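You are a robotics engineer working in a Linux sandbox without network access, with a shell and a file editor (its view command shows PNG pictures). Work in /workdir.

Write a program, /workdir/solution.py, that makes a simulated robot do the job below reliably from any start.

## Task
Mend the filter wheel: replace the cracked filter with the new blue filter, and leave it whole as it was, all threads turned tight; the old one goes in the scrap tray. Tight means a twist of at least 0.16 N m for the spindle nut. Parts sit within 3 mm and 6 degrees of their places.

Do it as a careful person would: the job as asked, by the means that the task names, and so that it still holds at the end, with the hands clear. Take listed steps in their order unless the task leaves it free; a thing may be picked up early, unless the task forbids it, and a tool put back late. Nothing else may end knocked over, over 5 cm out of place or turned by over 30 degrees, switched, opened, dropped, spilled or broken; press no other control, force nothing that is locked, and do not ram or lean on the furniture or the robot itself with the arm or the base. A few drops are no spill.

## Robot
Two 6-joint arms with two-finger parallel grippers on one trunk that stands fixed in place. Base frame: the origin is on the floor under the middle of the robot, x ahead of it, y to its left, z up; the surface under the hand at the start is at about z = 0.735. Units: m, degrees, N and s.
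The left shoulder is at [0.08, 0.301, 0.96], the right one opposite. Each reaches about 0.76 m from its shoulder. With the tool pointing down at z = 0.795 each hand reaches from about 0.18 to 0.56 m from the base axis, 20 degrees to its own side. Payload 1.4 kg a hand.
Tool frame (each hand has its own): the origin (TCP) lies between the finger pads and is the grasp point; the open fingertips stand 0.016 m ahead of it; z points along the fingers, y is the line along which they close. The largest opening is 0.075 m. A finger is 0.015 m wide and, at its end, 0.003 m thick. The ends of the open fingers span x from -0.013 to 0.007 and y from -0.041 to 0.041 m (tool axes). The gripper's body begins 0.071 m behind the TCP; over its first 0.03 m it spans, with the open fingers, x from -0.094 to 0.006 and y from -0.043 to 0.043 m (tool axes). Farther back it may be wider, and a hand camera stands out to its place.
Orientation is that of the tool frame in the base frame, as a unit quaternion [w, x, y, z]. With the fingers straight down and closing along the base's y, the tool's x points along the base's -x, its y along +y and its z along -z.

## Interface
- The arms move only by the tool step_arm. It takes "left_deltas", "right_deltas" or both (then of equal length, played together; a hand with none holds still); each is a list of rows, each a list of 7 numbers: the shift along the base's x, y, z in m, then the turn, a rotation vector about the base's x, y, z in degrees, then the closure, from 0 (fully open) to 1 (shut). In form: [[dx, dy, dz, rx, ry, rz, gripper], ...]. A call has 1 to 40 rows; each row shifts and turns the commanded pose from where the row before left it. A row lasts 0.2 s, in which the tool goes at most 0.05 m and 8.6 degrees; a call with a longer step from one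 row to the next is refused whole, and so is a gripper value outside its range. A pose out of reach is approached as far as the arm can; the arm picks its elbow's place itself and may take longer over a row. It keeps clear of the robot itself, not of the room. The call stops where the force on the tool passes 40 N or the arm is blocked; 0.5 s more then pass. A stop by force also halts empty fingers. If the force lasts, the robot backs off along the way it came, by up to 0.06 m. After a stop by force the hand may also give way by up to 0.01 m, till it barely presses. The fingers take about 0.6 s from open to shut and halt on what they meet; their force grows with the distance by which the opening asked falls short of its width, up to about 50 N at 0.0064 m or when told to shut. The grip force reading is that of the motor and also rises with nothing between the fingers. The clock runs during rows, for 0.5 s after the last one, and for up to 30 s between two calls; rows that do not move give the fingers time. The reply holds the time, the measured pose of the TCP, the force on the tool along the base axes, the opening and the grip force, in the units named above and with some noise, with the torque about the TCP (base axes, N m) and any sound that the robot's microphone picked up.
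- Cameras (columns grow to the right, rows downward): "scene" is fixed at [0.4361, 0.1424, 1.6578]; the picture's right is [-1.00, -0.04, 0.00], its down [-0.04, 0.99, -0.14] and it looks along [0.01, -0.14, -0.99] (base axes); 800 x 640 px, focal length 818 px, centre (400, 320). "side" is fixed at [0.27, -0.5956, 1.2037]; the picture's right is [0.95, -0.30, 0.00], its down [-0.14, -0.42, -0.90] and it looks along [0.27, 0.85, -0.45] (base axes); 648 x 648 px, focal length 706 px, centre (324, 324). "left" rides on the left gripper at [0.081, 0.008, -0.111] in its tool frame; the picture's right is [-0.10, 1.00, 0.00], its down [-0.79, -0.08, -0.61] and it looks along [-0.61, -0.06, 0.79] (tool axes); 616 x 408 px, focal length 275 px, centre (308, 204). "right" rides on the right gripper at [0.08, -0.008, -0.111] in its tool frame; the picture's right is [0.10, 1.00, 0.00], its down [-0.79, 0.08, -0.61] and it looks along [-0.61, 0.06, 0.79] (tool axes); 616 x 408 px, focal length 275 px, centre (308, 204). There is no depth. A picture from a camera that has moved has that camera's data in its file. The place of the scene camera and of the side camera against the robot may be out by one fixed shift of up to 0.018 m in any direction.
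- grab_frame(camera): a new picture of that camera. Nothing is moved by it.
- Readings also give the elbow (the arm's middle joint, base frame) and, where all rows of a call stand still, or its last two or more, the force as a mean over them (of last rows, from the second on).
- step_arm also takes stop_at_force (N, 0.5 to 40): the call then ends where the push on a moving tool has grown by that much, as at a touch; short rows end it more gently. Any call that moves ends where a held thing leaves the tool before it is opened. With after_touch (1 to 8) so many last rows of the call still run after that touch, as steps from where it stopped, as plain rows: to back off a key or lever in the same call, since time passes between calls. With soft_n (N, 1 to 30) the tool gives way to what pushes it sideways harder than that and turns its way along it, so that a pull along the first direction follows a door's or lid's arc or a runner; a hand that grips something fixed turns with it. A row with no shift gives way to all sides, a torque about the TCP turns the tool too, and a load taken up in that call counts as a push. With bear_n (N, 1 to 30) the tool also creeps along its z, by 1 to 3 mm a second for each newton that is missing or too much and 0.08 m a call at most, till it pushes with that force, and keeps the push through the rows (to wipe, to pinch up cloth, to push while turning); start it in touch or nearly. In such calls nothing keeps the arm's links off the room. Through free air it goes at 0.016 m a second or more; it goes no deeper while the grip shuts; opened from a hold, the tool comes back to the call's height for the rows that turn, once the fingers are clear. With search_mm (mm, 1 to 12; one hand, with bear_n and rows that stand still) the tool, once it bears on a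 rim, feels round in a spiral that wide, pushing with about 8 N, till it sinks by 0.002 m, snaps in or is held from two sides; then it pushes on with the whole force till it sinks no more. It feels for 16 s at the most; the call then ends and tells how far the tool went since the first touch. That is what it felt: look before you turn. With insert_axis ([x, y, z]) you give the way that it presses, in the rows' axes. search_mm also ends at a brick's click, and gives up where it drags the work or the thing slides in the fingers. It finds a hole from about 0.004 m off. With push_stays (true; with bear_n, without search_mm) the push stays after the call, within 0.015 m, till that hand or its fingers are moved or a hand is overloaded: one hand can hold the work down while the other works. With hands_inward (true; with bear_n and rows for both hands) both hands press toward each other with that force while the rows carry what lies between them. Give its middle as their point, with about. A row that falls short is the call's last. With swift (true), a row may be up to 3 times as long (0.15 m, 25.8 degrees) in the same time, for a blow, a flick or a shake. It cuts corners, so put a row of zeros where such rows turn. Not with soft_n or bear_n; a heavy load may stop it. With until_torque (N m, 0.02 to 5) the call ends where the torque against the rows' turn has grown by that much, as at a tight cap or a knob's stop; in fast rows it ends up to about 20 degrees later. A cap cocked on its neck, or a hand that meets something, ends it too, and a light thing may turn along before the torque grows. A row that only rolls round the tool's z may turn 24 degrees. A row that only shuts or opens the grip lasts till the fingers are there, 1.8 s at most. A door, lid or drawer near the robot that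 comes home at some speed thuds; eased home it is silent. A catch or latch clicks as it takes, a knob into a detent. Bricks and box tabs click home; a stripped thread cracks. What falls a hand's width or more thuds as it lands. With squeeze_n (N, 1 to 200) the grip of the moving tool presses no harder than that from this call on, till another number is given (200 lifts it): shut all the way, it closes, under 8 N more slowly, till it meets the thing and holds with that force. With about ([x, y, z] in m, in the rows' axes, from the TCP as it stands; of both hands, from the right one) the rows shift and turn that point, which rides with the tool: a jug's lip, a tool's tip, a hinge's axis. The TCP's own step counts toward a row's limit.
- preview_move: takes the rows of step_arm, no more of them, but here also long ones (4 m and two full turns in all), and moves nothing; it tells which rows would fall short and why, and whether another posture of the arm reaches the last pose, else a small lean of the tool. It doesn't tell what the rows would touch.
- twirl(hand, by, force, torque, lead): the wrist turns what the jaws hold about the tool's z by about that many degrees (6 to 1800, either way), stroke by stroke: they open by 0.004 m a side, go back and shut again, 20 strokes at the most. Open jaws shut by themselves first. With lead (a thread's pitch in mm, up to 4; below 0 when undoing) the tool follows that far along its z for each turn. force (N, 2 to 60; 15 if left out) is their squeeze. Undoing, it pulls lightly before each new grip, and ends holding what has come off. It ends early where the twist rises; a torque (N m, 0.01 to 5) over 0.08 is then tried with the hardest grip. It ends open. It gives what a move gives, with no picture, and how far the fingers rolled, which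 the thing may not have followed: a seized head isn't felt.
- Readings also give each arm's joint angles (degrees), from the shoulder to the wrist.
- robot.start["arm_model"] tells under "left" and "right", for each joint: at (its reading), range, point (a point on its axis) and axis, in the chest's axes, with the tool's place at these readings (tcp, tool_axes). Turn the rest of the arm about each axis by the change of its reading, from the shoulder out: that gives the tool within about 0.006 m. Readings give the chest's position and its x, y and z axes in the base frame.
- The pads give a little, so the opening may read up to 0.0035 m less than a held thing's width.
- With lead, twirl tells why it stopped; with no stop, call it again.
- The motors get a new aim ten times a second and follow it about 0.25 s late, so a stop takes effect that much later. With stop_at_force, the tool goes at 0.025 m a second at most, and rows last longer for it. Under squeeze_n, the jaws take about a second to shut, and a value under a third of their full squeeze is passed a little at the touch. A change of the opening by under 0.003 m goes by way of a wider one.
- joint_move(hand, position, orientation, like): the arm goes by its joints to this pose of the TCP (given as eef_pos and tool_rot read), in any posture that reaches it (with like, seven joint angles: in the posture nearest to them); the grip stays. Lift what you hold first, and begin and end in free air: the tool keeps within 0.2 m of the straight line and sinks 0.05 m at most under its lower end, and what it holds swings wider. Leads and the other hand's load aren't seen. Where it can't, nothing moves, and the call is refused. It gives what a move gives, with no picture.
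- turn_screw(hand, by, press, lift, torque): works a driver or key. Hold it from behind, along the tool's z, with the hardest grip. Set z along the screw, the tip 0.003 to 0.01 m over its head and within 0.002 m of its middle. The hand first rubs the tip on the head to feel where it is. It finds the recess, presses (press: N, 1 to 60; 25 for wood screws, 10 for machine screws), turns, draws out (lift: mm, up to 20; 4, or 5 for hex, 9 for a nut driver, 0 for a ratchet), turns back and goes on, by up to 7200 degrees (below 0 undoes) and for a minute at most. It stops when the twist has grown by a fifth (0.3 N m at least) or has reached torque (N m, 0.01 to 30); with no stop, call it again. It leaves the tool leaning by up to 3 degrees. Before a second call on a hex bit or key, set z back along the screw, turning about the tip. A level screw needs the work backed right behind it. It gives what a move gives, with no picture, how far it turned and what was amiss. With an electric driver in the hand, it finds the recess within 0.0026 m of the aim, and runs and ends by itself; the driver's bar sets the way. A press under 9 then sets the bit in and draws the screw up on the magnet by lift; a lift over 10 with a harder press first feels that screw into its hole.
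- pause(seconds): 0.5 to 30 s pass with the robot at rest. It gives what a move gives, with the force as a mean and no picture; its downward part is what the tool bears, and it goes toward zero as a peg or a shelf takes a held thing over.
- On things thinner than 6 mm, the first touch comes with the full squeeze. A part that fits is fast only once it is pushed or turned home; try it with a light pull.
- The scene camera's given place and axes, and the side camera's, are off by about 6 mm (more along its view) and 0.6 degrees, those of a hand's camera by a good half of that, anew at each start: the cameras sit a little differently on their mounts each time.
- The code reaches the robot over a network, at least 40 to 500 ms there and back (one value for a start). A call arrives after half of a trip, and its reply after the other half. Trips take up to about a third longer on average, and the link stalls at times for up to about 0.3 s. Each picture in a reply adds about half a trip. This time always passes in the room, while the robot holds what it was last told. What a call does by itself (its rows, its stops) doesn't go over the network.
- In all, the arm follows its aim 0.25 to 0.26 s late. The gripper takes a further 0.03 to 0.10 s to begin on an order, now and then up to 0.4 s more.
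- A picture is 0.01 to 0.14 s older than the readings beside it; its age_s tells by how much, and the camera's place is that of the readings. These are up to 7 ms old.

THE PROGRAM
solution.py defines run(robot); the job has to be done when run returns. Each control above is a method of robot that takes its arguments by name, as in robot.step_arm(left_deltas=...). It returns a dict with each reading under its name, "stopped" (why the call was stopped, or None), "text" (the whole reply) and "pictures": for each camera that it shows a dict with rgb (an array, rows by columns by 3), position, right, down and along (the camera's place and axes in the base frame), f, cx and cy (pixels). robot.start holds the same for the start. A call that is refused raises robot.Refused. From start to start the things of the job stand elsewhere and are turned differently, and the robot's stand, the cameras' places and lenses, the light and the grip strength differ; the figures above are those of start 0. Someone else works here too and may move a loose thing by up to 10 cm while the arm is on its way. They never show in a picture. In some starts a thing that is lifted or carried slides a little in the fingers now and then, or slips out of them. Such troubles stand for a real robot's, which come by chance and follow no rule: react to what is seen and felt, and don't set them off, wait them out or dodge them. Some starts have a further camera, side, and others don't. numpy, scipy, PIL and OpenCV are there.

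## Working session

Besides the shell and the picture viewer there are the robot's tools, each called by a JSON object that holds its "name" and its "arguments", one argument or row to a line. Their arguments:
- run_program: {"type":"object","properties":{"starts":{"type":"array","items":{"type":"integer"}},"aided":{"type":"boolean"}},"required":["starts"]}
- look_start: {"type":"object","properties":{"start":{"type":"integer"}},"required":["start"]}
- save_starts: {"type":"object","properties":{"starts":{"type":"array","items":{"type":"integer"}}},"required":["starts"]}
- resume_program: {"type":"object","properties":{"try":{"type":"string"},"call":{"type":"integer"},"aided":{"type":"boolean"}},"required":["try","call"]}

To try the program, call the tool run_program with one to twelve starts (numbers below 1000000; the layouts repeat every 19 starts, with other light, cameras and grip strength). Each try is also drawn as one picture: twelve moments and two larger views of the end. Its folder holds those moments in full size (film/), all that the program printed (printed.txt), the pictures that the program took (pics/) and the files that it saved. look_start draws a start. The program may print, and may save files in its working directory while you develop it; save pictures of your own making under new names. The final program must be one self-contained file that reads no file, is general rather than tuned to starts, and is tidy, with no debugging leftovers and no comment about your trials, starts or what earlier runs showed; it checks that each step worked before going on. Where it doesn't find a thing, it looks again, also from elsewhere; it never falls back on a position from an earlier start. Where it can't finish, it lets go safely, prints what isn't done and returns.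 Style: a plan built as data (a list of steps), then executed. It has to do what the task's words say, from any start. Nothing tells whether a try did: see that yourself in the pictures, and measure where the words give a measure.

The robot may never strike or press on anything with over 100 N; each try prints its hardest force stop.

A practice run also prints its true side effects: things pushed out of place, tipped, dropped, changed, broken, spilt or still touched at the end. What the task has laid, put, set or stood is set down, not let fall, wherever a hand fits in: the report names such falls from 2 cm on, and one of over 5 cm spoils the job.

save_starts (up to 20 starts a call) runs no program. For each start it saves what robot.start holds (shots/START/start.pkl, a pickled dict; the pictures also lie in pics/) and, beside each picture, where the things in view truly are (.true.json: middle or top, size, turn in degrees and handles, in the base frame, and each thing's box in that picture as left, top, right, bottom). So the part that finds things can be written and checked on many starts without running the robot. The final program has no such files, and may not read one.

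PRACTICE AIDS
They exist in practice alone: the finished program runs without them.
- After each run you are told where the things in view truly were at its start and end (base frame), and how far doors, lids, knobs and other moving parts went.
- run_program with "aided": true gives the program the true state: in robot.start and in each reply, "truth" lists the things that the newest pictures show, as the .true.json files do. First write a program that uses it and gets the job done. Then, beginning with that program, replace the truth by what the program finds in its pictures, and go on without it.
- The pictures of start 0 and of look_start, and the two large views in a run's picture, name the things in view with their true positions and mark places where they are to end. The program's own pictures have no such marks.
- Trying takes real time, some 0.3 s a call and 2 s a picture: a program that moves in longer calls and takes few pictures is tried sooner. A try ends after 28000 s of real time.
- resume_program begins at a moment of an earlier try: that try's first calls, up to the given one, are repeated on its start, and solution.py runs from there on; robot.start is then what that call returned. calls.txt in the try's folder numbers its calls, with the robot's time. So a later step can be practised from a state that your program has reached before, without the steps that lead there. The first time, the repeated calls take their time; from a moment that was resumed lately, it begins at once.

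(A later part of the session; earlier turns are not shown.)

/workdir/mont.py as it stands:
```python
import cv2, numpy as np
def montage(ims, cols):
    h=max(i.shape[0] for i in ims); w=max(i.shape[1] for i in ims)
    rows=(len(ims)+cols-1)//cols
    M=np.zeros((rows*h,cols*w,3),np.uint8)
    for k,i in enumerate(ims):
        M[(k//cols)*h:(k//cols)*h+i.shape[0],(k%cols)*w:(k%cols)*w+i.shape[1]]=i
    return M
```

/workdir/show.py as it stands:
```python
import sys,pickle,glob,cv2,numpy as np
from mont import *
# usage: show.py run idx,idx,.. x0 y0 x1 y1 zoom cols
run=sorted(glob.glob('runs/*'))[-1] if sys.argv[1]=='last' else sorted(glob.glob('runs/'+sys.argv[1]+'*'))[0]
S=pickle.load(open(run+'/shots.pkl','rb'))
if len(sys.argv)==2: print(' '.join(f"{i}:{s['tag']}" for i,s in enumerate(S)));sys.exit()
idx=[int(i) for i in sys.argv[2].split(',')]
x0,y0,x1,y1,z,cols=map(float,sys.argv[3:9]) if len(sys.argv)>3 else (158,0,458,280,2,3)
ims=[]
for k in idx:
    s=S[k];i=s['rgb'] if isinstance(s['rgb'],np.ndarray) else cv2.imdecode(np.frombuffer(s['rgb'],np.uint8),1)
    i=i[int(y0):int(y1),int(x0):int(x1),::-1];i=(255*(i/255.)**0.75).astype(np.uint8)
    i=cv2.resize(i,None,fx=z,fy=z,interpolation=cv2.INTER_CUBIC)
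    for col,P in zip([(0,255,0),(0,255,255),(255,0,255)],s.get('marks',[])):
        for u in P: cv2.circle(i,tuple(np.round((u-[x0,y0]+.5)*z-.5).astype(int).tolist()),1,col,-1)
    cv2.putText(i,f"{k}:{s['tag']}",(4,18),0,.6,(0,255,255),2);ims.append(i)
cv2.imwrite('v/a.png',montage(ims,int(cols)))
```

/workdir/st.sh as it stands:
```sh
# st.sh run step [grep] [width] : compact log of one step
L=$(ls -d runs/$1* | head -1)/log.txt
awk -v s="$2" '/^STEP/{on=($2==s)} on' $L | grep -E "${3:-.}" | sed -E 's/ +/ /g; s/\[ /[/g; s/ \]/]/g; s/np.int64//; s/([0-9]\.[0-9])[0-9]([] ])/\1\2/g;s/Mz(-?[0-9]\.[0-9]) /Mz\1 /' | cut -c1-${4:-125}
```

```bash
cd /workdir; cat src/d_shapes.py; cat src/b_vision.py
```

```text
# ---------------------------------------------------------------- shapes of the parts
# Each shape stands on its own origin; sizes are in millimetres.

def rim(radius, z, only=0, at=(0, 0), spacing=2.0):
    return circle(radius * MM, z * MM, only, np.multiply(at, MM), spacing * MM)


def drum(radius, foot, top, at=(0, 0)):
    return tuple(MM * np.array([*at, radius, foot, top]))


def oblong(half_x, half_y, z, only, cut=0.0):
    """The four edges of a level rectangle, each `cut` short of the corners."""
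    corners = MM * np.array([(half_x * x, half_y * y, z) for x, y in CORNERS])
    return [segment(a + unit(b - a) * cut * MM, b - unit(b - a) * cut * MM, 30, only)
            for a, b in zip(np.roll(corners, 1, 0), corners)]


def fence(half_x, half_y, radius, top):
    """A row of drums along a rectangle."""
    return [drum(radius, 0, top, point[:2] / MM) for point in joined(oblong(half_x, half_y, 0, 0))[0]]


def ring_shape(z=0.0, at=(0, 0), spacing=2.0):
    return Shape([rim(15.65, z, NEAR, at, spacing), rim(15.75, z + 13, FAR, at, spacing),
                  rim(12.4, z + 17, BACK, at, spacing)],
                 [drum(15.75, z, z + 13, at), drum(12.9, z + 13, z + 17.4, at)],
                 [drum(15.75, z + 1, z + 12, at)])


def open_module(vacant):
    """The module without its cover, and without the filter and ring of one slot."""
    collars = [drum(13.5, 32, 36, at) for at in SLOTS]
    wheel = PLATE + Shape([rim(9.75, 55.4)], [drum(9.7, 32, 55.4), drum(3, 55.4, 103)] + collars,
                          walls=[drum(6, 55.4, 103)])
    return sum((ring_shape(43, at, 2.5) for slot, at in enumerate(SLOTS) if slot != vacant), wheel)


PITCH, THREAD = 1 * MM, 6 * MM
CORNERS = [(-1, -1), (1, -1), (1, 1), (-1, 1)]
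SLOTS = [45 * turn(UP * angle)[:2, 0] for angle in range(30, 360, 60)]
PLATE = Shape(oblong(79.8, 79.8, 20.5, FAR) + oblong(79.25, 79.25, 1.9, NEAR) + [rim(66, 31.5)]
              + [rim(3.8, 23.4, 0, (69.07 * x, 69.07 * y)) for x, y in CORNERS],
              [drum(66, 26, 31.5)], walls=fence(70, 70, 10, 23))
SHUT_MODULE = PLATE + Shape([rim(64.05, 59.9, FAR)] + [rim(13.37, 60, 0, at, 3) for at in SLOTS],
                            [drum(64, 55, 59.9), drum(19.5, 60, 76), drum(23, 76, 90), drum(14, 90, 115)]
                            + [drum(17, 32, 56, at) for at in SLOTS])
NUT = Shape([rim(12.1, 18.3, spacing=1.5), rim(13.05, 7.3, NEAR, spacing=1.5), rim(3.4, 18.3)],
            [drum(12.1, 7, 18.3)], [drum(13.2, 8, 16)])
PULLEY = Shape([rim(22.2, 14), rim(22.25, 0.3, NEAR), rim(3.5, 14)], [drum(22.2, 0.3, 14)],
               [drum(22.6, 1, 13)])
COVER = Shape([rim(64, 4), rim(19, 19.75), rim(18.85, 4, NEAR), rim(3.6, 20)]
              + [rim(13.37, 4, 0, at, 2.5) for at in SLOTS],
              [drum(18.85, 4, 19.75), drum(64, 0, 4)], [drum(18.85, 5, 19)])
RING = ring_shape()
FILTER = Shape([rim(11.8, 0, NEAR, spacing=1.5), rim(12.05, 17.2, FAR, spacing=1.5),
                rim(10.9, 18, NEAR, spacing=1.5)], [drum(12, 0, 17.2)], [drum(12.2, 1, 14)])
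NUT_ALL_ROUND = Shape([rim(12.1, 18.3), rim(13.05, 7.3), rim(7.7, 0), rim(3.4, 18.3), rim(3.4, 0)],
                      [drum(12.1, 7, 18.3), drum(7.7, 0, 8)], [drum(13.2, 8, 16), drum(7.8, 0, 5.3)])
PULLEY_ALL_ROUND = Shape([rim(22.2, 14), rim(22.2, 0), rim(3.5, 14), rim(3.5, 0)], [drum(22.2, 0, 14)], PULLEY.flanks)
RING_ALL_ROUND = Shape([rim(15.65, 0), rim(15.75, 13), rim(12.4, 17)], RING.drums, RING.flanks)
FILTER_ALL_ROUND = Shape([rim(11.8, 0), rim(12.05, 17.2)], FILTER.drums, FILTER.flanks)
TRAY = Shape(oblong(55, 41.2, 25, FAR, 8) + oblong(54, 41.2, 1, NEAR, 8), [], walls=fence(53, 39, 2.5, 25))
# ---------------------------------------------------------------- pictures

class View:
    """A picture with its camera; `fingers` masks what the hand itself hides."""

    def __init__(self, picture, camera=None):
        axes = np.array([picture["right"], picture["down"], picture["along"]]).T
        self.given = pose(Rotation.from_matrix(axes).as_matrix(), picture["position"])
        self.camera = self.given if camera is None else camera
        self.rgb = np.asarray(picture["rgb"])
        self.image = cv2.GaussianBlur(self.rgb.astype(np.float32), (0, 0), 0.6)
        self.focal = picture["f"]
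        self.centre = np.array([picture["cx"], picture["cy"]]) - 0.5
        self.fingers = np.zeros(self.rgb.shape[:2], np.uint8)

    @property
    def eye(self):
        return self.camera[:3, 3]

    def project(self, points):
        local = (np.asarray(points) - self.eye) @ self.camera[:3, :3]
        return local[..., :2] / np.maximum(local[..., 2:], 1e-3) * self.focal + self.centre

    def normals(self, points, tangents):
        along = unit(self.project(points + 1e-4 * tangents) - self.project(points))
        return np.stack([along[..., 1], -along[..., 0]], -1)

    def shows(self, pixels, margin=4):
        size = np.array(self.rgb.shape[1::-1])
        inside = ((pixels > margin) & (pixels < size - 1 - margin)).all(-1)
        index = np.clip(pixels, 0, size - 1).astype(int)
        return inside & (self.fingers[index[..., 1], index[..., 0]] == 0)

    def sample(self, pixels, image=None, fast=False):
        pixels = np.asarray(pixels, np.float32)
        flat = pixels.reshape(-1, pixels.shape[-2], 2)
        image = self.image if image is None else image
        values = cv2.remap(image, flat[..., 0], flat[..., 1], cv2.INTER_LINEAR if fast else cv2.INTER_CUBIC,
                           borderMode=cv2.BORDER_REPLICATE)
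        return values.reshape(pixels.shape[:-1] + image.shape[2:])

    @cached_property
    def table(self):
        """Mask of the bare table top: the largest smooth, colourless region."""
        level = np.log(cv2.GaussianBlur(self.image, (0, 0), 1.0) + 8)
        slope = np.hypot(cv2.Sobel(level, -1, 1, 0), cv2.Sobel(level, -1, 0, 1)).max(2) / 8
        smooth = (slope < 0.016) & (self.fingers == 0) & (np.ptp(level, axis=2) < 0.45)
        smooth = cv2.morphologyEx(smooth.astype(np.uint8), cv2.MORPH_OPEN, np.ones((3, 3), np.uint8))
        count, labels = cv2.connectedComponents(smooth, connectivity=4)
        pixels = self.project(BENCH)
        column, row = pixels[self.shows(pixels)].astype(int).T
        votes = np.bincount(labels[row, column], minlength=count + 1)
        votes[0] = 0
        return (labels == votes.argmax()) & (votes.max() > 0)

    @cached_property
    def colours(self):
        """Hue (degrees), saturation and brightness, with the table as the white."""
        white = np.median(self.image[self.table if self.table.sum() > 500 else self.fingers == 0], axis=0)
        return cv2.cvtColor(self.image / np.maximum(white, 1), cv2.COLOR_RGB2HSV)

    def coverage(self, mask, centres, radius):
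        """Which share of a level circle about each centre the mask covers."""
        pixels = self.project(centres[:, None] + circle(radius, 0, spacing=radius)[0])
        return (self.sample(pixels, mask.astype(np.float32), fast=True) * self.shows(pixels)).mean(1)

    def edges(self, pixels, normals, reach):
        """Offset and strength of the best edge within `reach` pixels along each normal."""
        steps = np.arange(-reach - 1, reach + 1.01, 0.5)
        across = np.c_[-normals[:, 1], normals[:, 0]][:, None]
        line = pixels[:, None] + steps[None, :, None] * normals[:, None]
        profile = sum(self.sample(line + side * across) for side in (-0.7, 0, 0.7)) / 3
        slope = norm(profile[:, 2:] - profile[:, :-2], axis=2)
        steps = steps[1:-1]
        inner = slope[:, 1:-1]
        peaks = (inner >= slope[:, :-2]) & (inner >= slope[:, 2:])
        merit = peaks * inner * np.exp(-0.5 * (steps[1:-1] / (0.8 * reach)) ** 2)
        rows, best = np.arange(len(pixels)), merit.argmax(1) + 1
        before, peak, after = (slope[rows, best + k] for k in (-1, 0, 1))
        offset = steps[best] + 0.25 * (before - after) / np.minimum(before - 2 * peak + after, -1e-6)
        return offset, peak * (merit.max(1) > 0)


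NEAR, FAR, BACK = 1, -1, -2


def circle(radius, z, only=0, at=(0.0, 0.0), spacing=2.0 * MM):
    """Points, tangents and sides of a level edge; `only` keeps its NEAR or FAR half, or its BACK third."""
    count = int(np.clip(2 * np.pi * radius / spacing, 14, 110))
    angle = np.arange(count) * 2 * np.pi / count
    cos, sin = np.cos(angle), np.sin(angle)
    return (np.c_[at[0] + radius * cos, at[1] + radius * sin, np.full(count, z)],
            np.c_[-sin, cos, np.zeros(count)], np.full(count, only))


def segment(start, end, count, only=0):
    start, end = np.array(start, float), np.array(end, float)
    share = (np.arange(count)[:, None] + 0.5) / count
    return start + share * (end - start), np.tile(unit(end - start), (count, 1)), np.full(count, only)


def joined(pieces):
    return tuple(np.concatenate(part) for part in zip(*pieces))


def hidden(points, eye, drums, slack=0.6 * MM):
    """Which points lie behind upright drums (x, y, radius, foot, top) as seen from `eye`."""
    ray = eye - points
    rise = np.where(abs(ray[:, 2]) < 1e-6, 1e-6, ray[:, 2])
    result = np.zeros(len(points), bool)
    for x, y, radius, foot, top in drums:
        levels = np.array([[foot + abs(slack) / 2], [top - slack]])
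        enter, leave = np.sort(np.clip((levels - points[:, 2]) / rise, 0, 1), axis=0)
        off = points[:, :2] - (x, y)
        nearest = np.clip(-(off * ray[:, :2]).sum(1) / ((ray[:, :2] ** 2).sum(1) + 1e-12), enter, leave)
        result |= (leave > enter) & (norm(off + nearest[:, None] * ray[:, :2], axis=1) < radius - slack)
    return result


class Shape:
    """A rigid thing: its edges, the drums that hide edges, drums whose flanks show, and
    further drums that only count as obstacles."""

    def __init__(self, edges, drums, flanks=(), walls=()):
        self.edges, self.drums, self.flanks, self.walls = map(list, (edges, drums, flanks, walls))
        self.solids = np.array(self.drums + self.flanks + self.walls)

    def __add__(self, other):
        return Shape(self.edges + other.edges, self.drums + other.drums,
                     self.flanks + other.flanks, self.walls + other.walls)

    def contour(self, eye):
        """All edge points and tangents, and which of them face an eye in the shape's frame."""
        pieces = list(self.edges)
        for x, y, radius, foot, top in self.flanks:
            distance = norm(eye[:2] - (x, y))
            if distance > 1.5 * radius:
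                for side in (-1, 1):
                    angle = np.arctan2(eye[1] - y, eye[0] - x) + side * np.arccos(radius / distance)
                    u, v = x + radius * np.cos(angle), y + radius * np.sin(angle)
                    pieces.append(segment((u, v, foot), (u, v, top), max(2, int((top - foot) / (2.6 * MM)))))
        points, tangents, only = joined(pieces)
        towards = (np.cross(tangents, UP) * unit((eye - points) * (1, 1, 0))).sum(1)
        facing = only * towards >= 1.3 * (only == BACK)
        return points, tangents, facing & ~hidden(points, eye, self.drums)

    def seen(self, view, place, others=()):
        points, tangents, seen = self.contour(carry(inv(place), view.eye))
        placed = carry(place, points)
        seen &= view.shows(view.project(placed))
        for shape, where in others:
            back = inv(where)
            seen &= ~hidden(carry(back, placed), carry(back, view.eye), shape.drums, -1.5 * MM)
        return points, tangents, seen

    def outline(self, view, place, others=()):
        """The edge points, with tangents, that the view shows of the thing at `place`."""
        points, tangents, seen = self.seen(view, place, others)
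        return points[seen], tangents[seen]


class Tumbled(Shape):
    """A shape that `rest` turns over; `bulk` is an upright drum round it."""

    def __init__(self, shape, rest, bulk):
        super().__init__([], [bulk])
        self.inner, self.rest = shape, rest

    def contour(self, eye):
        points, tangents, facing = self.inner.contour(carry(inv(self.rest), eye))
        return carry(self.rest, points), tangents @ self.rest[:3, :3].T, facing


@dataclass
class Fit:
    """A place found in a picture, the share and the number of outline points that matched,
    and the covariance of three turns and three shifts in the shape's axes."""
    place: np.ndarray
    share: float
    count: int
    doubt: np.ndarray


def nudged(place, change):
    return place @ pose(turn(change[:3]), change[3:])


def track(view, shape, guess, spread, others=(), reaches=(6, 5, 4, 3, 2, 2), start=None, yaw=None):
    """Fit a shape's edges to a picture. `spread` is the prior about `guess`: three turns
    (degrees) and three shifts (m), in the shape's own axes or in those of the heading `yaw`."""
    axes = np.kron(np.eye(2), np.eye(3) if yaw is None else guess[:3, :3].T @ turn(UP * yaw))
    prior = axes @ np.diag(np.array(spread, float) ** -2) @ axes.T
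    relative = np.eye(4) if start is None else inv(guess) @ start
    change = np.r_[turn_of(relative[:3, :3]), relative[:3, 3]]
    probes = np.diag([1e-3] * 3 + [1e-6] * 3)
    for reach in reaches:
        place = nudged(guess, change)
        points, tangents = shape.outline(view, place, others)
        if len(points) < 10:
            return Fit(guess, 0.0, 0, inv(prior))
        pixels = view.project(carry(place, points))
        normals = view.normals(carry(place, points), tangents @ place[:3, :3].T)
        offset, strength = view.edges(pixels, normals, reach)
        found = pixels + offset[:, None] * normals
        trust = np.clip((strength - 3) / 12, 0, 1)

        def misfit(trial):
            return ((view.project(carry(nudged(guess, trial), points)) - found) * normals).sum(1)

        base = misfit(change)
        slopes = np.array([(misfit(change + probe) - base) / probe.sum() for probe in probes]).T
        step = np.zeros(6)
        for _ in range(6):
            error = base + slopes @ step
            weight = trust / (1 + (error / (0.2 * reach)) ** 2) / 0.4 ** 2
            normal = slopes.T @ (weight[:, None] * slopes) + prior
            step = -np.linalg.solve(normal, slopes.T @ (weight * base) + prior @ change)
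        change = change + step
    matched = (abs(base + slopes @ step) < 0.6) & (strength > 5)
    return Fit(nudged(guess, change), matched.mean(), int(matched.sum()), inv(normal))


def slide(view, shape, guess, span, others=()):
    """Slide a shape about a guess: how well it lies on edges at best, and where that is."""
    points, tangents = shape.outline(view, guess, others)
    if len(points) < 15:
        return 0.0, guess
    pitch = 1.4 * norm(view.eye - guess[:3, 3]) / view.focal
    line = np.arange(-span, span + 1e-9, max(pitch, span / 22))
    grid = np.stack(np.meshgrid(line, line, 0), -1).reshape(-1, 3)
    thin = slice(None, None, 1 + len(points) // 120)
    points, tangents = carry(guess, points[thin]), tangents[thin] @ guess[:3, :3].T
    pixels, out = view.project(points + grid[:, None]), 1.3 * view.normals(points, tangents)
    step = norm(view.sample(pixels + out, fast=True) - view.sample(pixels - out, fast=True), axis=-1)
    score = (step / (step + 12) * view.shows(pixels)).mean(1)
    return score.max(), pose(at=grid[score.argmax()]) @ guess


def comb(view, shape, guess, span, yaws=(0,), others=()):
    """Slide and spin a shape about a guess: its best place for each yaw, the likeliest first."""
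    found = [slide(view, shape, guess @ spun(yaw), span, others) for yaw in yaws]
    return [place for score, place in sorted(found, key=lambda pair: -pair[0]) if score]


# ---------------------------------------------------------------- the hand in its own picture

MOUNT = {"left": pose(turn([-28.488, -31.356, 91.734]), (0.0805, 0.0080, -0.1107)),
         "right": pose(turn([-30.596, -27.718, 81.108]), (0.0805, -0.0078, -0.1106))}
FINGER = MM * np.array([[-41.9, 1.8, -27.0], [-7.6, -0.3, 11.5], [5.8, 0.2, 16.45],
                        [7.05, 2.7, 16.15], [7.2, 7.5, -11.9], [7.4, 21.7, -46.0]])
WRIST = np.array([-0.044, 0, -0.1663])
LENS = np.array([0.081, 0, -0.111])
BODY = np.array([-0.044, 0, -0.086])
PAD = np.array([0.0005, 0, 0.009])
FULL_OPENING = 0.0752


def finger_corners(side, opening):
    return (FINGER + (0, opening / 2, 0)) * (1, side, 1)


def finger_edges(opening):
    """Outline points of both fingers in the tool's frame; normals point off the finger."""
    pieces = []
    for side in (-1, 1):
        corners = finger_corners(side, opening)
        for k, count in enumerate((16, 6, 2, 12, 16)):
            points, tangents, _ = segment(corners[k], corners[k + 1], count)
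            pieces.append((points, side * tangents))
    return joined(pieces)


def finger_skin():
    """Points all over one shut finger, about 3 mm apart."""
    corners = np.vstack([FINGER, MM * np.array([[-85, 2, -60], [7, 0, -60], [-60, 15, -60]])])
    shares = np.array([(a, b, 40 - a - b) for a in range(41) for b in range(41 - a)]) / 40
    faces = ((1, 2, 3), (1, 3, 4), (0, 1, 4), (0, 4, 5), (0, 5, 8), (0, 6, 8), (0, 1, 2), (0, 2, 7), (0, 6, 7))
    points = np.vstack([FINGER] + [shares @ corners[list(face)] for face in faces])
    return points[np.unique(np.floor(points / (3.5 * MM)), axis=0, return_index=True)[1]]


SKIN = finger_skin()


def hand_points(opening):
    """Points on the fingers, the camera with its stalk, the body and the wrist, in the tool's frame."""
    cube = np.mgrid[-1:2, -1:2, -1:2].reshape(3, -1).T
    return np.vstack([(SKIN + (0, opening / 2, 0)) * (1, side, 1) for side in (-1, 1)]
                     + [LENS + cube * (0.011, 0.019, 0.011), np.linspace(LENS, LENS * UP, 8),
                        BODY + cube * (0.05, 0.043, 0.015), WRIST + 0.04 * unit(cube)])


def mask_fingers(view, tool, opening):
    height, width = view.fingers.shape
    lowest = height
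    for side in (-1, 1):
        corners = view.project(carry(tool, finger_corners(side, opening)))
        lowest = min(lowest, corners[0, 1] - 3)
        feet = [(corners[-1, 0] + side * 70, corners[-1, 1] + 60), (corners[0, 0], height)]
        cv2.fillPoly(view.fingers, [np.int32(np.round(np.vstack([corners, feet])))], 1)
    view.fingers[int(lowest):, width // 6:-width // 8] = 1
    view.fingers = cv2.dilate(view.fingers, np.ones((5, 5), np.uint8))


def find_mount(side, shots):
    """The camera's true place on the hand, from (picture, opening) pairs; None if unclear."""
    nominal = MOUNT[side]
    views = [(View(picture, nominal), *finger_edges(opening)) for picture, opening in shots]
    grid = np.mgrid[-10:10.1:1.25, -10:10.1:1.25, -10:10.1:1.25].reshape(3, -1).T * MM
    contrast = 0
    for view, points, tangents in views:
        grey = cv2.GaussianBlur(view.image.mean(2), (0, 0), 1.5)
        pixels, out = view.project(points - grid[:, None]), 2 * view.normals(points, tangents)
        step = view.sample(pixels + out, grey) - view.sample(pixels - out, grey)
        contrast = contrast + np.clip(step, -20, 60).sum(1)
    change = np.r_[0, 0, 0, grid[contrast.argmax()]]
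    spread = np.array([0.25] * 3 + [2.5 * MM] * 3)
    probes = np.diag([1e-3] * 3 + [1e-6] * 3)

    def mounted(trial):
        return pose(turn(trial[:3]) @ nominal[:3, :3], nominal[:3, 3] + trial[3:])

    def pixels_at(trial):
        for view, _, _ in views:
            view.camera = mounted(trial)
        return [view.project(points) for view, points, _ in views]

    for reach in (4, 3, 2, 2, 2):
        pixels = pixels_at(change)
        normals = [view.normals(points, tangents) for view, points, tangents in views]
        found = [view.edges(p, n, reach) for (view, _, _), p, n in zip(views, pixels, normals)]
        offset, strength = (np.concatenate(part) for part in zip(*found))
        pixels, normals = np.vstack(pixels), np.vstack(normals)
        slopes = np.array([((np.vstack(pixels_at(change + probe)) - pixels) * normals).sum(1) / probe.sum()
                           for probe in probes]).T
        step = np.zeros(6)
        for _ in range(6):
            weight = (strength > 10) / (1 + ((slopes @ step - offset) / (0.15 * reach)) ** 2) / 0.3 ** 2
            normal = slopes.T @ (weight[:, None] * slopes) + np.diag(spread ** -2.0)
            step = np.linalg.solve(normal, slopes.T @ (weight * offset) - change / spread ** 2)
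        change = change + step
    matched = (abs(slopes @ step - offset) < 0.6) & (strength > 10)
    return mounted(change) if matched.mean() > 0.55 else None
```

```bash
cd /workdir; ls runs | tail -15; L=runs/033_start0/log.txt; grep -n "STEP\|PRINT\|LAID" $L | tail -12; awk '/^LAID/{on=1} on' $L | grep -v "near\|fit \|share" | sed -E 's/ +/ /g; s/\[ /[/g; s/ \]/]/g' | cut -c1-170 | head -70
```

```text
032_start119
032_start24
032_start43
032_start5
032_start62
032_start81
033_start0
033_start15
033_start18
033_start24
033_start3
033_start43
033_start5
033_start62
033_start7
1:STEP 0 survey scrap tray, new filter call 0 real 0s
23:STEP 1 unscrew spindle nut call 16 real 17s
275:STEP 2 set aside spindle nut call 191 real 517s
301:STEP 3 set aside belt pulley call 213 real 537s
358:STEP 4 set aside wheel cover call 251 real 577s
410:STEP 5 set aside baffle ring call 286 real 616s
463:STEP end call 322
464:STEP lay spindle nut call 322
556:LAID spindle nut 1
616:PRINT laid spindle nut 1 seen 1 [ 1.84 -0.98 -3.32] 0 ([0.313, 0.17, 0.748], 90)
659:PRINT lay failed spindle nut something is in the way under the spindle nut
LAID spindle nut 1
 396 t505 l jaws n1 cmd[0. 0. 0.] got[0.1 -0.1 0.] at[-174.44 -41.8 56.56] y-70 l40 F[0. -0.8 -1.4] Mz0.01 w75.1
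 397 t508 l travel n13 cmd[12.73 6.39 8.87] got[14.46 7.59 12.51] at[-159.97 -34.2 69.07] y1 l12 F[0.9 -2.2 0.8] Mz-0.02 w75.1
 398 look#85 left examine
 399 t510 l jaws n1 cmd[0. 0. 0.] got[-0.2 0. -0.1] at[-160.17 -34.2 68.97] y1 l12 F[2.1 -1.4 -0.9] Mz-0.01 w75.1
 400 t512 l travel n9 cmd[-6.85 -16.5 -0.88] got[-7.75 -16.59 -0.22] at[-167.93 -50.79 68.75] y-58 l12 F[3.2 -2.2 -2.4] Mz0.05 w75.1
 401 look#86 left examine
 identify spindle nut at[311.17 161.36 735.] span0.01: 1 [1.84 -0.98 -3.32] heading-70 3.4s
PRINT laid spindle nut 1 seen 1 [1.84 -0.98 -3.32] 0 ([0.313, 0.17, 0.748], 90)
 402 t517 l jaws n1 cmd[0. 0. 0.] got[0.09 -1.01 -0.2] at[-167.84 -51.8 68.55] y-58 l12 F[-1.6 0.5 0.6] Mz0.00 w39.9
 403 t519 l travel n6 cmd[-9.04 19.6 1.72] got[-9.34 22.54 3.35] at[-177.18 -29.26 71.9] y-70 l50 F[-0.2 0.2 2.2] Mz0.03 w39.9
 404 look#87 left close_in
 405 t521 l close_in n3 cmd[-0.07 1.34 -22.33] got[-1.89 0.34 -23.15] at[-179.07 -28.93 48.75] y-70 l50 F[0.1 -0.4 -4.1] Mz0.00 w39.9
 406 look#88 left close_in
 407 t522 l close_in n2 cmd[0.35 2.55 -10.61] got[0.27 3.6 -11.92] at[-178.8 -25.33 36.83] y-71 l50 F[-2.2 -0.8 2.4] Mz0.09 w39.9
 408 look#89 left close_in
 409 t524 l close_in n3 cmd[0.58 0.9 -9.85] got[1.53 -0.23 -7.74] at[-177.27 -25.56 29.09] y-69 l51 F[-0.3 2. 2.9] Mz-0.04 w39.9
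 410 look#90 left close_in
 411 t526 l close_in n3 cmd[-2.1 0.05 -9.26] got[-1.83 0.61 -9.68] at[-179.1 -24.95 19.41] y-69 l50 F[-1.3 0.5 1.4] Mz-0.01 w39.9
 412 look#91 left close_in
 413 t527 l close_in n1 cmd[0.11 -1.79 -0.13] got[0.3 -1.42 0.1] at[-178.8 -26.37 19.51] y-69 l50 F[-0.4 0.3 0.4] Mz-0.04 w39.9
 414 look#92 left close_in
 415 t529 l jaws n1 cmd[0. 0. 0.] got[-0.71 0.11 -0.21] at[-179.51 -26.26 19.3] y-69 l50 F[-1.4 -0.3 0.4] Mz0.04 w25.0
 416 look#93 left take_hold
 417 t531 l pick n5 cmd[-0.17 0.02 20.1] got[-0.53 -0.84 18.7] at[-180.04 -27.1 38.] y-69 l50 F[1.9 0.5 -2.4] Mz-0.01 w25.0
 418 t534 l travel n13 cmd[6.32 -13.58 22.03] got[7.47 -16.02 17.97] at[-172.57 -43.12 55.98] y-77 l39 F[-1.7 2.8 1.2] Mz-0.04 w25.0
 419 look#94 left set_down
 belief-truth spindle nut [-0.66 0.43 7.22] tilt179/0.9
 420 t536 l set_down n3 cmd[-1.6 0.41 -16.23] got[-1.23 0.51 -15.43] at[-173.79 -42.6 40.54] y-77 l41 F[-2.5 3.1 0.8] Mz-0.01 w25.0
 421 t537 l feel n1 cmd[-0. 0. -2.22] got[-0.4 -0. -1.8] at[-174.19 -42.6 38.74] y-77 l41 F[-0.8 1.4 2.] Mz0.02 w25.0
 422 t538 l feel n1 cmd[-0. 0. -2.22] got[0. -0.61 -2.69] at[-174.19 -43.21 36.05] y-77 l41 F[-2.8 2.1 0.8] Mz-0.06 w25.0
 423 t538 l feel n1 cmd[-0. 0. -2.22] got[-0. 0.1 -1.5] at[-174.19 -43.12 34.56] y-77 l41 F[-1.5 1.4 0.3] Mz-0.02 w25.0
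 424 t539 l feel n1 cmd[-0. 0. -2.22] got[-0.3 -0.81 -2.2] at[-174.49 -43.92 32.36] y-77 l41 F[1.8 -1.2 -1.] Mz0.02 w25.0
 425 t540 l feel n1 cmd[-0. 0. -2.22] got[-0.09 0.4 -1.79] at[-174.59 -43.53 30.57] y-77 l40 F[-0.9 0.8 -0.2] Mz0.00 w25.0
 426 t541 l feel n1 cmd[-0. 0. -2.22] got[-0.2 0.3 -2.5] at[-174.79 -43.22 28.07] y-77 l41 F[-2.9 2.6 2.2] Mz0.05 w25.0
 427 t542 l feel n1 cmd[-0. 0. -2.22] got[-0.1 -0.21 -2.59] at[-174.89 -43.43 25.47] y-77 l41 F[-1.2 1.7 0.7] Mz0.01 w25.0
 428 t543 l feel n1 cmd[-0. 0. -2.22] got[-0.3 -0.1 -1.3] at[-175.19 -43.53 24.17] y-77 l41 F[-1.5 1.7 2.2] Mz0.04 w25.0
 429 t544 l feel n1 cmd[-0. 0. -2.22] got[-0.11 0.2 -0.21] at[-175.3 -43.33 23.97] y-77 l41 F[-1.9 2.7 5.2] Mz0.00 w25.0
 430 t544 l feel n1 cmd[0. -0. 3.02] got[0.21 0.31 0.7] at[-175.09 -43.02 24.66] y-77 l41 F[3.1 -2.8 -0.3] Mz0.01 w25.0
 431 t545 l feel n1 cmd[-0. 0. -2.2] got[0.3 0.81 -0.7] at[-174.79 -42.22 23.97] y-77 l41 F[-2.5 2.2 4.5] Mz-0.07 w25.0
 432 t546 l feel n1 cmd[-0. 0. -2.2] got[-0.81 -0.3 0.18] at[-175.6 -42.52 24.15] y-77 l41 F[1.4 -1. 7.1] Mz0.09 w25.0
 433 t547 l feel n1 cmd[-0. 0. -2.2] got[0.5 0.5 -0.09] at[-175.1 -42.01 24.05] y-77 l41 F[-1.5 1.5 9.] Mz0.01 w25.0
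 434 t548 l feel n1 cmd[0.01 -0.01 5.47] got[0.2 -0.31 0.5] at[-174.9 -42.32 24.56] y-77 l41 F[2.6 -2.7 1.7] Mz0.04 w25.0
PRINT lay failed spindle nut something is in the way under the spindle nut
 435 t552 l recover n15 cmd[0.07 -0.07 70.14] got[0.84 -0.45 66.2] at[-174.05 -42.77 90.76] y-77 l41 F[1.8 -1.7 -2.1] Mz-0.01 w25.0
 436 t553 l travel n16 cmd[31.3 -171.34 -32.99] got[1.84 -11.06 -2.15] at[-172.21 -53.83 88.62] y-70 l41 F[-2.8 2.2 0.5] Mz-0.04 w25.0 | left hand out of reach, approache
 437 look#95 left set_down
 belief-truth spindle nut [0.04 1.61 6.92] tilt180/0.3
 438 t554 l set_down n22 cmd[29.49 -160.23 -48.15] got[-0.88 -0.69 -0.42] at[-173.1 -54.52 88.2] y-69 l40 F[-1.4 0.1 -0.3] Mz-0.01 w25.0 | left hand out of reach, approac
 439 t555 l feel n1 cmd[-0. 0. -2.3] got[-0.3 0.1 -1.5] at[-173.4 -54.43 86.7] y-69 l40 F[-0.7 0.5 0.5] Mz-0.02 w25.0
 440 t556 l feel n1 cmd[-0. 0. -2.3] got[0.1 0.3 -2.69] at[-173.29 -54.13 84.] y-69 l40 F[-1.3 0.4 0.3] Mz-0.02 w25.0
 441 t557 l feel n1 cmd[-0. 0. -2.3] got[-0.4 0.3 -2.5] at[-173.69 -53.82 81.51] y-69 l40 F[0.2 -0.1 0.3] Mz-0.02 w25.0
 442 t558 l feel n1 cmd[-0. 0. -2.3] got[-0.2 -0. -2.4] at[-173.89 -53.83 79.11] y-69 l40 F[-0.1 0.1 0.8] Mz-0.04 w25.0
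 443 t558 l feel n1 cmd[-0. 0. -2.3] got[0. 0.1 -2.2] at[-173.89 -53.73 76.91] y-69 l40 F[0. -0.2 0.2] Mz-0.01 w25.0
 444 t559 l feel n1 cmd[-0. 0. -2.3] got[0. 0.1 -2.6] at[-173.89 -53.62 74.31] y-69 l40 F[-2.3 1.3 1.3] Mz0.06 w25.0
 445 t560 l feel n1 cmd[-0. 0. -2.3] got[0.31 -0.31 -1.69] at[-173.58 -53.93 72.62] y-69 l40 F[-1.1 0.2 0.3] Mz-0.01 w25.0
 446 t561 l feel n1 cmd[-0. 0. -2.3] got[-0.4 0.81 -2.31] at[-173.98 -53.12 70.31] y-69 l40 F[-4.3 3. 1.8] Mz0.04 w25.0
 447 t562 l feel n1 cmd[-0. 0. -2.3] got[-0.2 -0.31 -2.09] at[-174.18 -53.43 68.22] y-69 l40 F[-0.1 0.4 1.2] Mz-0.02 w25.0
 448 t563 l feel n1 cmd[-0. 0. -2.3] got[0.4 -0.51 -2.6] at[-173.78 -53.93 65.62] y-69 l40 F[-4.1 3.2 1.2] Mz0.03 w25.0
 449 t564 l feel n1 cmd[-0. 0. -2.3] got[0. 0.1 -2.2] at[-173.77 -53.84 63.42] y-69 l40 F[0.5 0. 1.] Mz-0.03 w25.0
 450 t565 l feel n1 cmd[-0. 0. -2.3] got[0.4 -0.41 -2.5] at[-173.37 -54.24 60.93] y-69 l40 F[-0.7 -0.4 1.3] Mz-0.02 w25.0
 451 t566 l feel n1 cmd[-0. 0. -2.3] got[-0.3 -0.01 -1.49] at[-173.67 -54.25 59.44] y-69 l40 F[-0.7 0.3 -0.1] Mz0.01 w25.0
 452 t566 l feel n1 cmd[-0. 0. -2.3] got[0.7 0.1 -2.2] at[-172.96 -54.15 57.24] y-69 l40 F[-0.5 0. 0.4] Mz-0.01 w25.0
 453 t567 l feel n1 cmd[-0. 0. -2.3] got[-0.3 0.1 -2.8] at[-173.26 -54.05 54.44] y-69 l40 F[-2.9 1.1 0.1] Mz0.02 w25.0
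 454 t568 l feel n1 cmd[-0. 0. -2.3] got[-0.2 -0.3 -2.3] at[-173.46 -54.35 52.14] y-69 l40 F[-1.5 0.3 0.5] Mz0.02 w25.0
 455 t569 l feel n1 cmd[-0. 0. -2.3] got[0.5 -0.41 -2.1] at[-172.95 -54.76 50.04] y-69 l40 F[-0.8 0. 0.3] Mz0.04 w25.0
 456 t570 l feel n1 cmd[-0. 0. -2.3] got[-0.1 -0. -2.8] at[-173.05 -54.76 47.25] y-69 l40 F[-2.4 2. 0.3] Mz0.00 w25.0
 457 t571 l feel n1 cmd[-0. 0. -2.3] got[-0.19 0.5 -2.39] at[-173.25 -54.26 44.85] y-69 l40 F[-4.3 3.3 2.6] Mz0.06 w25.0
 458 t572 l feel n1 cmd[-0. 0. -2.3] got[0.4 -0.21 -1.2] at[-172.84 -54.47 43.66] y-69 l40 F[-2.5 1.9 0.5] Mz-0.01 w25.0
 459 t572 l feel n1 cmd[-0. 0. -2.3] got[-0.4 -0.21 -2.59] at[-173.24 -54.67 41.06] y-69 l40 F[-1. 2. 1.] Mz-0.01 w25.0
```

```bash
cd /workdir; grep "STEP\|PRINT" runs/033_start62/log.txt; sh st.sh 033_start62 7 "choose|PRINT|close_in|new filter|travel|rake" 150 | head -90
```

```text
STEP 0 survey scrap tray, new filter call 0 real 0s
STEP 1 unscrew spindle nut call 16 real 21s
STEP 2 set aside spindle nut call 245 real 663s
STEP 3 set aside belt pulley call 267 real 688s
STEP 4 set aside wheel cover call 303 real 732s
STEP 5 set aside baffle ring call 339 real 774s
STEP end call 374
STEP 6 scrap cracked filter call 374
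PRINT scrap cracked filter: the fingers do not get round the cracked filter
STEP 7 fit new filter call 475
PRINT fit new filter: the fingers do not get round the new filter
PRINT fit new filter: the new filter has moved
PRINT fit new filter: the fingers do not get round the new filter
PRINT fit new filter: the new filter has moved
PRINT fit new filter: the fingers do not get round the new filter
PRINT Not done from fit new filter
PRINT Done t=898 calls=591 pics=131
STEP 7 fit new filter call 475
 choose new filter [0.7 0.0]->[0.5 0.1]: (inf, None) 1.0s
 choose new filter [0.7 0.0]->[0.3 0.0]: (inf, None) 2.0s
 choose new filter [0.7 0.0]->[0.3 -0.0]: (inf, None) 2.7s
 choose new filter [0.7 0.0]->[0.3 0.1]: (inf, None) 1.8s
 choose new filter [0.7 0.0]->[0.3 0.1]: (inf, None) 1.7s
 choose new filter [0.7 0.0]->[0.3 0.1]: (inf, None) 1.3s
 476 t681 r travel n19 cmd[-312.6 -273.9 185.9] got[-309.8 -271.1 189.6] at[-288.8 -576.3 247.7] y-0 l0 F[2.4 -0.3 0.3] Mz-0.0 w33.8
 478 t687 l travel n19 cmd[120.2 -402.3 -183.2] got[113.0 -420.1 -166.9] at[-174.0 -155.5 79.1] y-40 l47 F[-3.1 1.7 2.] Mz-0.0 w54.8
 479 look#101 left close_in
 480 t689 l close_in n4 cmd[4.6 1.5 -25.4] got[7.3 1.3 -25.3] at[-166.7 -154.1 53.7] y-40 l48 F[-0.1 -0.5 1.2] Mz0.0 w54.8
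 481 look#102 left close_in
 482 t691 l close_in n2 cmd[-1.5 1.0 -11.9] got[-1.7 0.3 -11.4] at[-168.4 -153.8 42.3] y-40 l48 F[-1.5 -0.5 0.7] Mz0.0 w54.8
 483 look#103 left close_in
 484 t693 l close_in n3 cmd[-0.2 0.7 -11.7] got[-1.1 1.0 -12.0] at[-169.6 -152.8 30.3] y-40 l48 F[0.3 -0.3 -1.3] Mz0.0 w54.8
 485 look#104 left close_in
 486 t695 l close_in n2 cmd[0.6 -0.2 -6.4] got[1.3 -0.3 -6.6] at[-168.2 -153.1 23.7] y-40 l48 F[-2.4 2.1 3.4] Mz0.0 w54.8
 487 look#105 left close_in
 488 t696 l close_in n1 cmd[-0.8 -0.0 -0.2] got[-0.5 -0.1 -0.0] at[-168.7 -153.3 23.6] y-40 l48 F[0.2 -0.2 2.4] Mz0.0 w54.8
 489 look#106 left close_in
 choose new filter [0.7 0.0]->[0.7 0.0]: (inf, None) 0.7s
 choose new filter [0.7 0.0]->[0.7 0.0]: (np.float64(856.5875280708033), ('left', (-20), 51)) 0.7s
 choose new filter [0.6 0.0]->[0.6 0.0]: (np.float64(10.110668199116022), ('right', (30), 51)) 0.8s
 choose new filter [0.7 0.1]->[0.7 0.1]: (inf, None) 0.7s
 choose new filter [0.7 0.1]->[0.7 0.1]: (inf, None) 0.7s
 choose new filter [0.7 0.1]->[0.7 0.1]: (np.float64(420.6936509137748), ('left', (-20), 51)) 0.8s
 493 t708 l travel n5 cmd[0.3 -0.3 89.9] got[3.5 1.6 88.7] at[-169.2 -149.5 129.4] y-40 l47 F[1.1 -1.6 -4.6] Mz0.0 w36.6
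 494 t712 l travel n17 cmd[395.5 109.6 -2.6] got[388.7 123.2 -4.4] at[219.4 -26.3 124.9] y-106 l66 F[2.1 -1.9 -0.2] Mz-0.0 w36.6
 495 t713 l travel n2 cmd[3.0 1.7 -23.0] got[3.5 0.3 -22.6] at[222.9 -26.0 102.3] y-107 l68 F[-6.5 2. 0.1] Mz-0.0 w36.6
 496 t715 l rake n5 cmd[-0.9 1.7 -16.1] got[-1.5 1.8 -13.7] at[221.4 -24.2 88.5] y-107 l68 F[-1.9 0.6 0.3] Mz0.0 w36.6
 508 t734 l rake n38 cmd[-88.4 -78.2 4.8] got[-88.9 -79.0 4.7] at[132.9 -103.8 76.7] y-107 l69 F[-4.3 1.5 0.2] Mz0.0 w36.6
 509 t736 l travel n2 cmd[0.1 -0.0 32.3] got[0. -0.3 30.2] at[132.9 -104.1 107.0] y-107 l69 F[5. -2.8 -4.1] Mz0.0 w36.6
 510 t739 l travel n13 cmd[-307.7 -38.1 5.1] got[-301.8 -49.8 8.7] at[-168.9 -154. 115.7] y-39 l46 F[1.8 -1.3 -4.7] Mz0.0 w36.6
 511 t741 l travel n4 cmd[-1.8 -1.8 -47.1] got[-2.8 0.0 -47.4] at[-171.8 -153.9 68.3] y-40 l48 F[-1.4 -0.6 1.7] Mz0.0 w36.6
 530 t765 l travel n20 cmd[-123.4 405.6 198.9] got[-119.2 420.7 182.0] at[-288.5 261.5 244.6] y0 l0 F[-2.8 -1.4 -2.6] Mz0.0 w54.7
 new filter share0.7 n63 tries2 d[3.1 -6.9 -0.1] turn[-0.1 -0.2 0.0]
 choose new filter [0.6 0.0]->[0.5 0.1]: (inf, None) 1.0s
 choose new filter [0.6 0.0]->[0.3 0.0]: (np.float64(17.451003985933085), ('right', (30), 51)) 2.0s
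 choose new filter [0.3 0.0]->[0.5 0.1]: (np.float64(4.681072378319791), ('left', (-70), 13)) 1.2s
 533 t777 r travel n25 cmd[406.7 427.8 -165.4] got[408.4 426.3 -168.8] at[119.4 -150.1 79.1] y30 l51 F[-8.7 -5.1 1.] Mz-0.0 w33.8
 534 look#110 right close_in
 new filter share0.7 n62 tries2 d[-0.3 0.7 2.8] turn[1.2 -0.6 0.3]
 535 t778 r close_in n3 cmd[-2.3 0.4 -23.] got[-4.2 1.0 -23.3] at[115.2 -149.1 55.8] y30 l51 F[-7.4 -3.9 1.8] Mz0.0 w33.8
 536 look#111 right close_in
 new filter share0.8 n69 tries1 d[-0.6 0.5 0.8] turn[1.3 -1.5 0.0]
 537 t780 r close_in n2 cmd[0.9 -0.2 -10.7] got[0.7 0.2 -10.3] at[115.9 -148.8 45.4] y30 l51 F[1. 0.1 1.7] Mz0.0 w33.8
 538 look#112 right close_in
 new filter share0.8 n68 tries1 d[-0.3 0.1 0.1] turn[0.9 -1.5 0.3]
 539 t782 r close_in n3 cmd[-0.0 -0.3 -11.3] got[0.3 -2.1 -13.0] at[116.3 -150.9 32.4] y30 l51 F[-8.9 -3.9 1.4] Mz-0.0 w33.8
 540 look#113 right close_in
 new filter share0.6 n54 tries5 d[2.7 -1.4 -0.7] turn[-0.0 -0.5 0.1]
 541 t784 r close_in n2 cmd[2.1 0.1 -6.1] got[2.5 1.1 -4.3] at[118.8 -149.7 28.0] y30 l51 F[0.2 1.5 1.6] Mz-0.0 w33.8
 542 look#114 right close_in
 new filter share0.7 n63 tries2 d[-16.8 -8.4 4.2] turn[0.4 1.6 -0.]
PRINT fit new filter: the fingers do not get round the new filter
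 choose new filter [0.6 -0.]->[0.5 0.1]: (inf, None) 1.0s
 choose new filter [0.6 -0.]->[0.3 0.0]: (np.float64(9.032413651489467), ('left', (-10), 51)) 2.1s
 choose new filter [0.3 0.0]->[0.5 0.1]: (np.float64(4.681072378319791), ('left', (-70), 13)) 1.2s
 545 t799 r travel n25 cmd[-406.9 -428.0 146.1] got[-405.6 -425.8 153.5] at[-287.4 -575.2 248.2] y-0 l0 F[-1.9 0.8 -2.2] Mz-0.0 w42.0
 547 t807 l travel n24 cmd[389.6 -404.0 -175.5] got[388.1 -412.7 -158.5] at[99.6 -150.5 85.9] y-10 l50 F[2.8 -1.2 1.1] Mz-0.0 w34.1
 548 look#115 left close_in
 new filter share0.8 n68 tries2 d[12. 7.8 -11.7] turn[0.7 0.4 0.4]
 549 t809 l close_in n5 cmd[13.1 3.3 -37.4] got[13.1 1.9 -35.] at[112.8 -148.5 50.9] y-10 l52 F[-5.2 2.6 2.1] Mz0.0 w34.1
 550 look#116 left close_in
 new filter share0.8 n72 tries3 d[10.4 -1.5 6.2] turn[0. -1.7 -0.0]
PRINT fit new filter: the new filter has moved
 choose new filter [0.6 0.0]->[0.5 0.1]: (inf, None) 1.1s
 choose new filter [0.6 0.0]->[0.3 0.0]: (np.float64(18.023831808460784), ('right', (20), 51)) 2.0s
 choose new filter [0.3 0.0]->[0.5 0.1]: (np.float64(4.681072378319791), ('left', (-70), 13)) 1.2s
 553 t825 l travel n24 cmd[-402.5 400.5 143.6] got[-401.8 411.6 127.9] at[-288.4 263.2 246.2] y0 l0 F[-0.6 -0.9 -1.8] Mz0.0 w41.6
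 555 t832 r travel n25 cmd[411.7 425.4 -164.5] got[411.5 423.3 -168.6] at[124.0 -151.8 79.4] y20 l51 F[-8. -5.2 0.8] Mz0.0 w33.9
 556 look#117 right close_in
 new filter share0.8 n68 tries1 d[-7.3 2.7 1.9] turn[1.0 -0.4 0.]
 557 t834 r close_in n3 cmd[-7.4 3.1 -22.2] got[-8.7 0.7 -25.3] at[115.3 -151.0 54.1] y20 l50 F[5.8 3.3 -1.1] Mz0.0 w33.9
 558 look#118 right close_in
 new filter share0.8 n70 tries1 d[-0.7 0.8 1.4] turn[0.8 -1.7 -0.0]
 559 t835 r close_in n2 cmd[0.2 2.9 -7.6] got[0.6 3.3 -4.5] at[115.9 -147.6 49.6] y20 l51 F[-4.9 -2.6 1.1] Mz0.0 w33.9
 560 look#119 right close_in
 new filter share0.8 n68 tries1 d[-0.5 -0.5 -1.1] turn[0.9 -1.7 0.0]
 561 t837 r close_in n4 cmd[-0.7 -0.9 -15.3] got[-0.3 -1.7 -15.0] at[115.5 -149.3 34.5] y20 l51 F[6.5 4.3 -2.3] Mz-0.0 w33.9
 562 look#120 right close_in
 new filter share0.6 n54 tries5 d[3.3 0.1 0.6] turn[0.0 -0.1 0.0]
 563 t839 r close_in n2 cmd[2.7 0.6 -6.7] got[2.3 2.0 -5.6] at[117.9 -147.3 28.9] y20 l51 F[-5.6 -2.9 0.3] Mz-0.0 w33.9
 564 look#121 right close_in
 new filter share0.7 n57 tries5 d[-17.7 -5.1 2.5] turn[0.0 1.4 0.0]
PRINT fit new filter: the fingers do not get round the new filter
 choose new filter [0.6 0.]->[0.5 0.1]: (inf, None) 1.0s
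 choose new filter [0.6 0.]->[0.3 0.0]: (np.float64(9.774136870513768), ('left', (-10), 51)) 2.1s
 choose new filter [0.3 0.0]->[0.5 0.1]: (np.float64(4.681072378319791), ('left', (-70), 13)) 1.2s
 567 t854 r travel n25 cmd[-406.0 -430.7 145.7] got[-404.2 -428.1 150.2] at[-287.0 -575.2 245.9] y-0 l1 F[-0.5 -0.5 -2.] Mz-0.0 w41.8
```

```bash
cd /workdir; python3 show.py 033_start62 111,112,113,114,115,116 150 120 470 400 1.5 3
```

```text
(no output)
```

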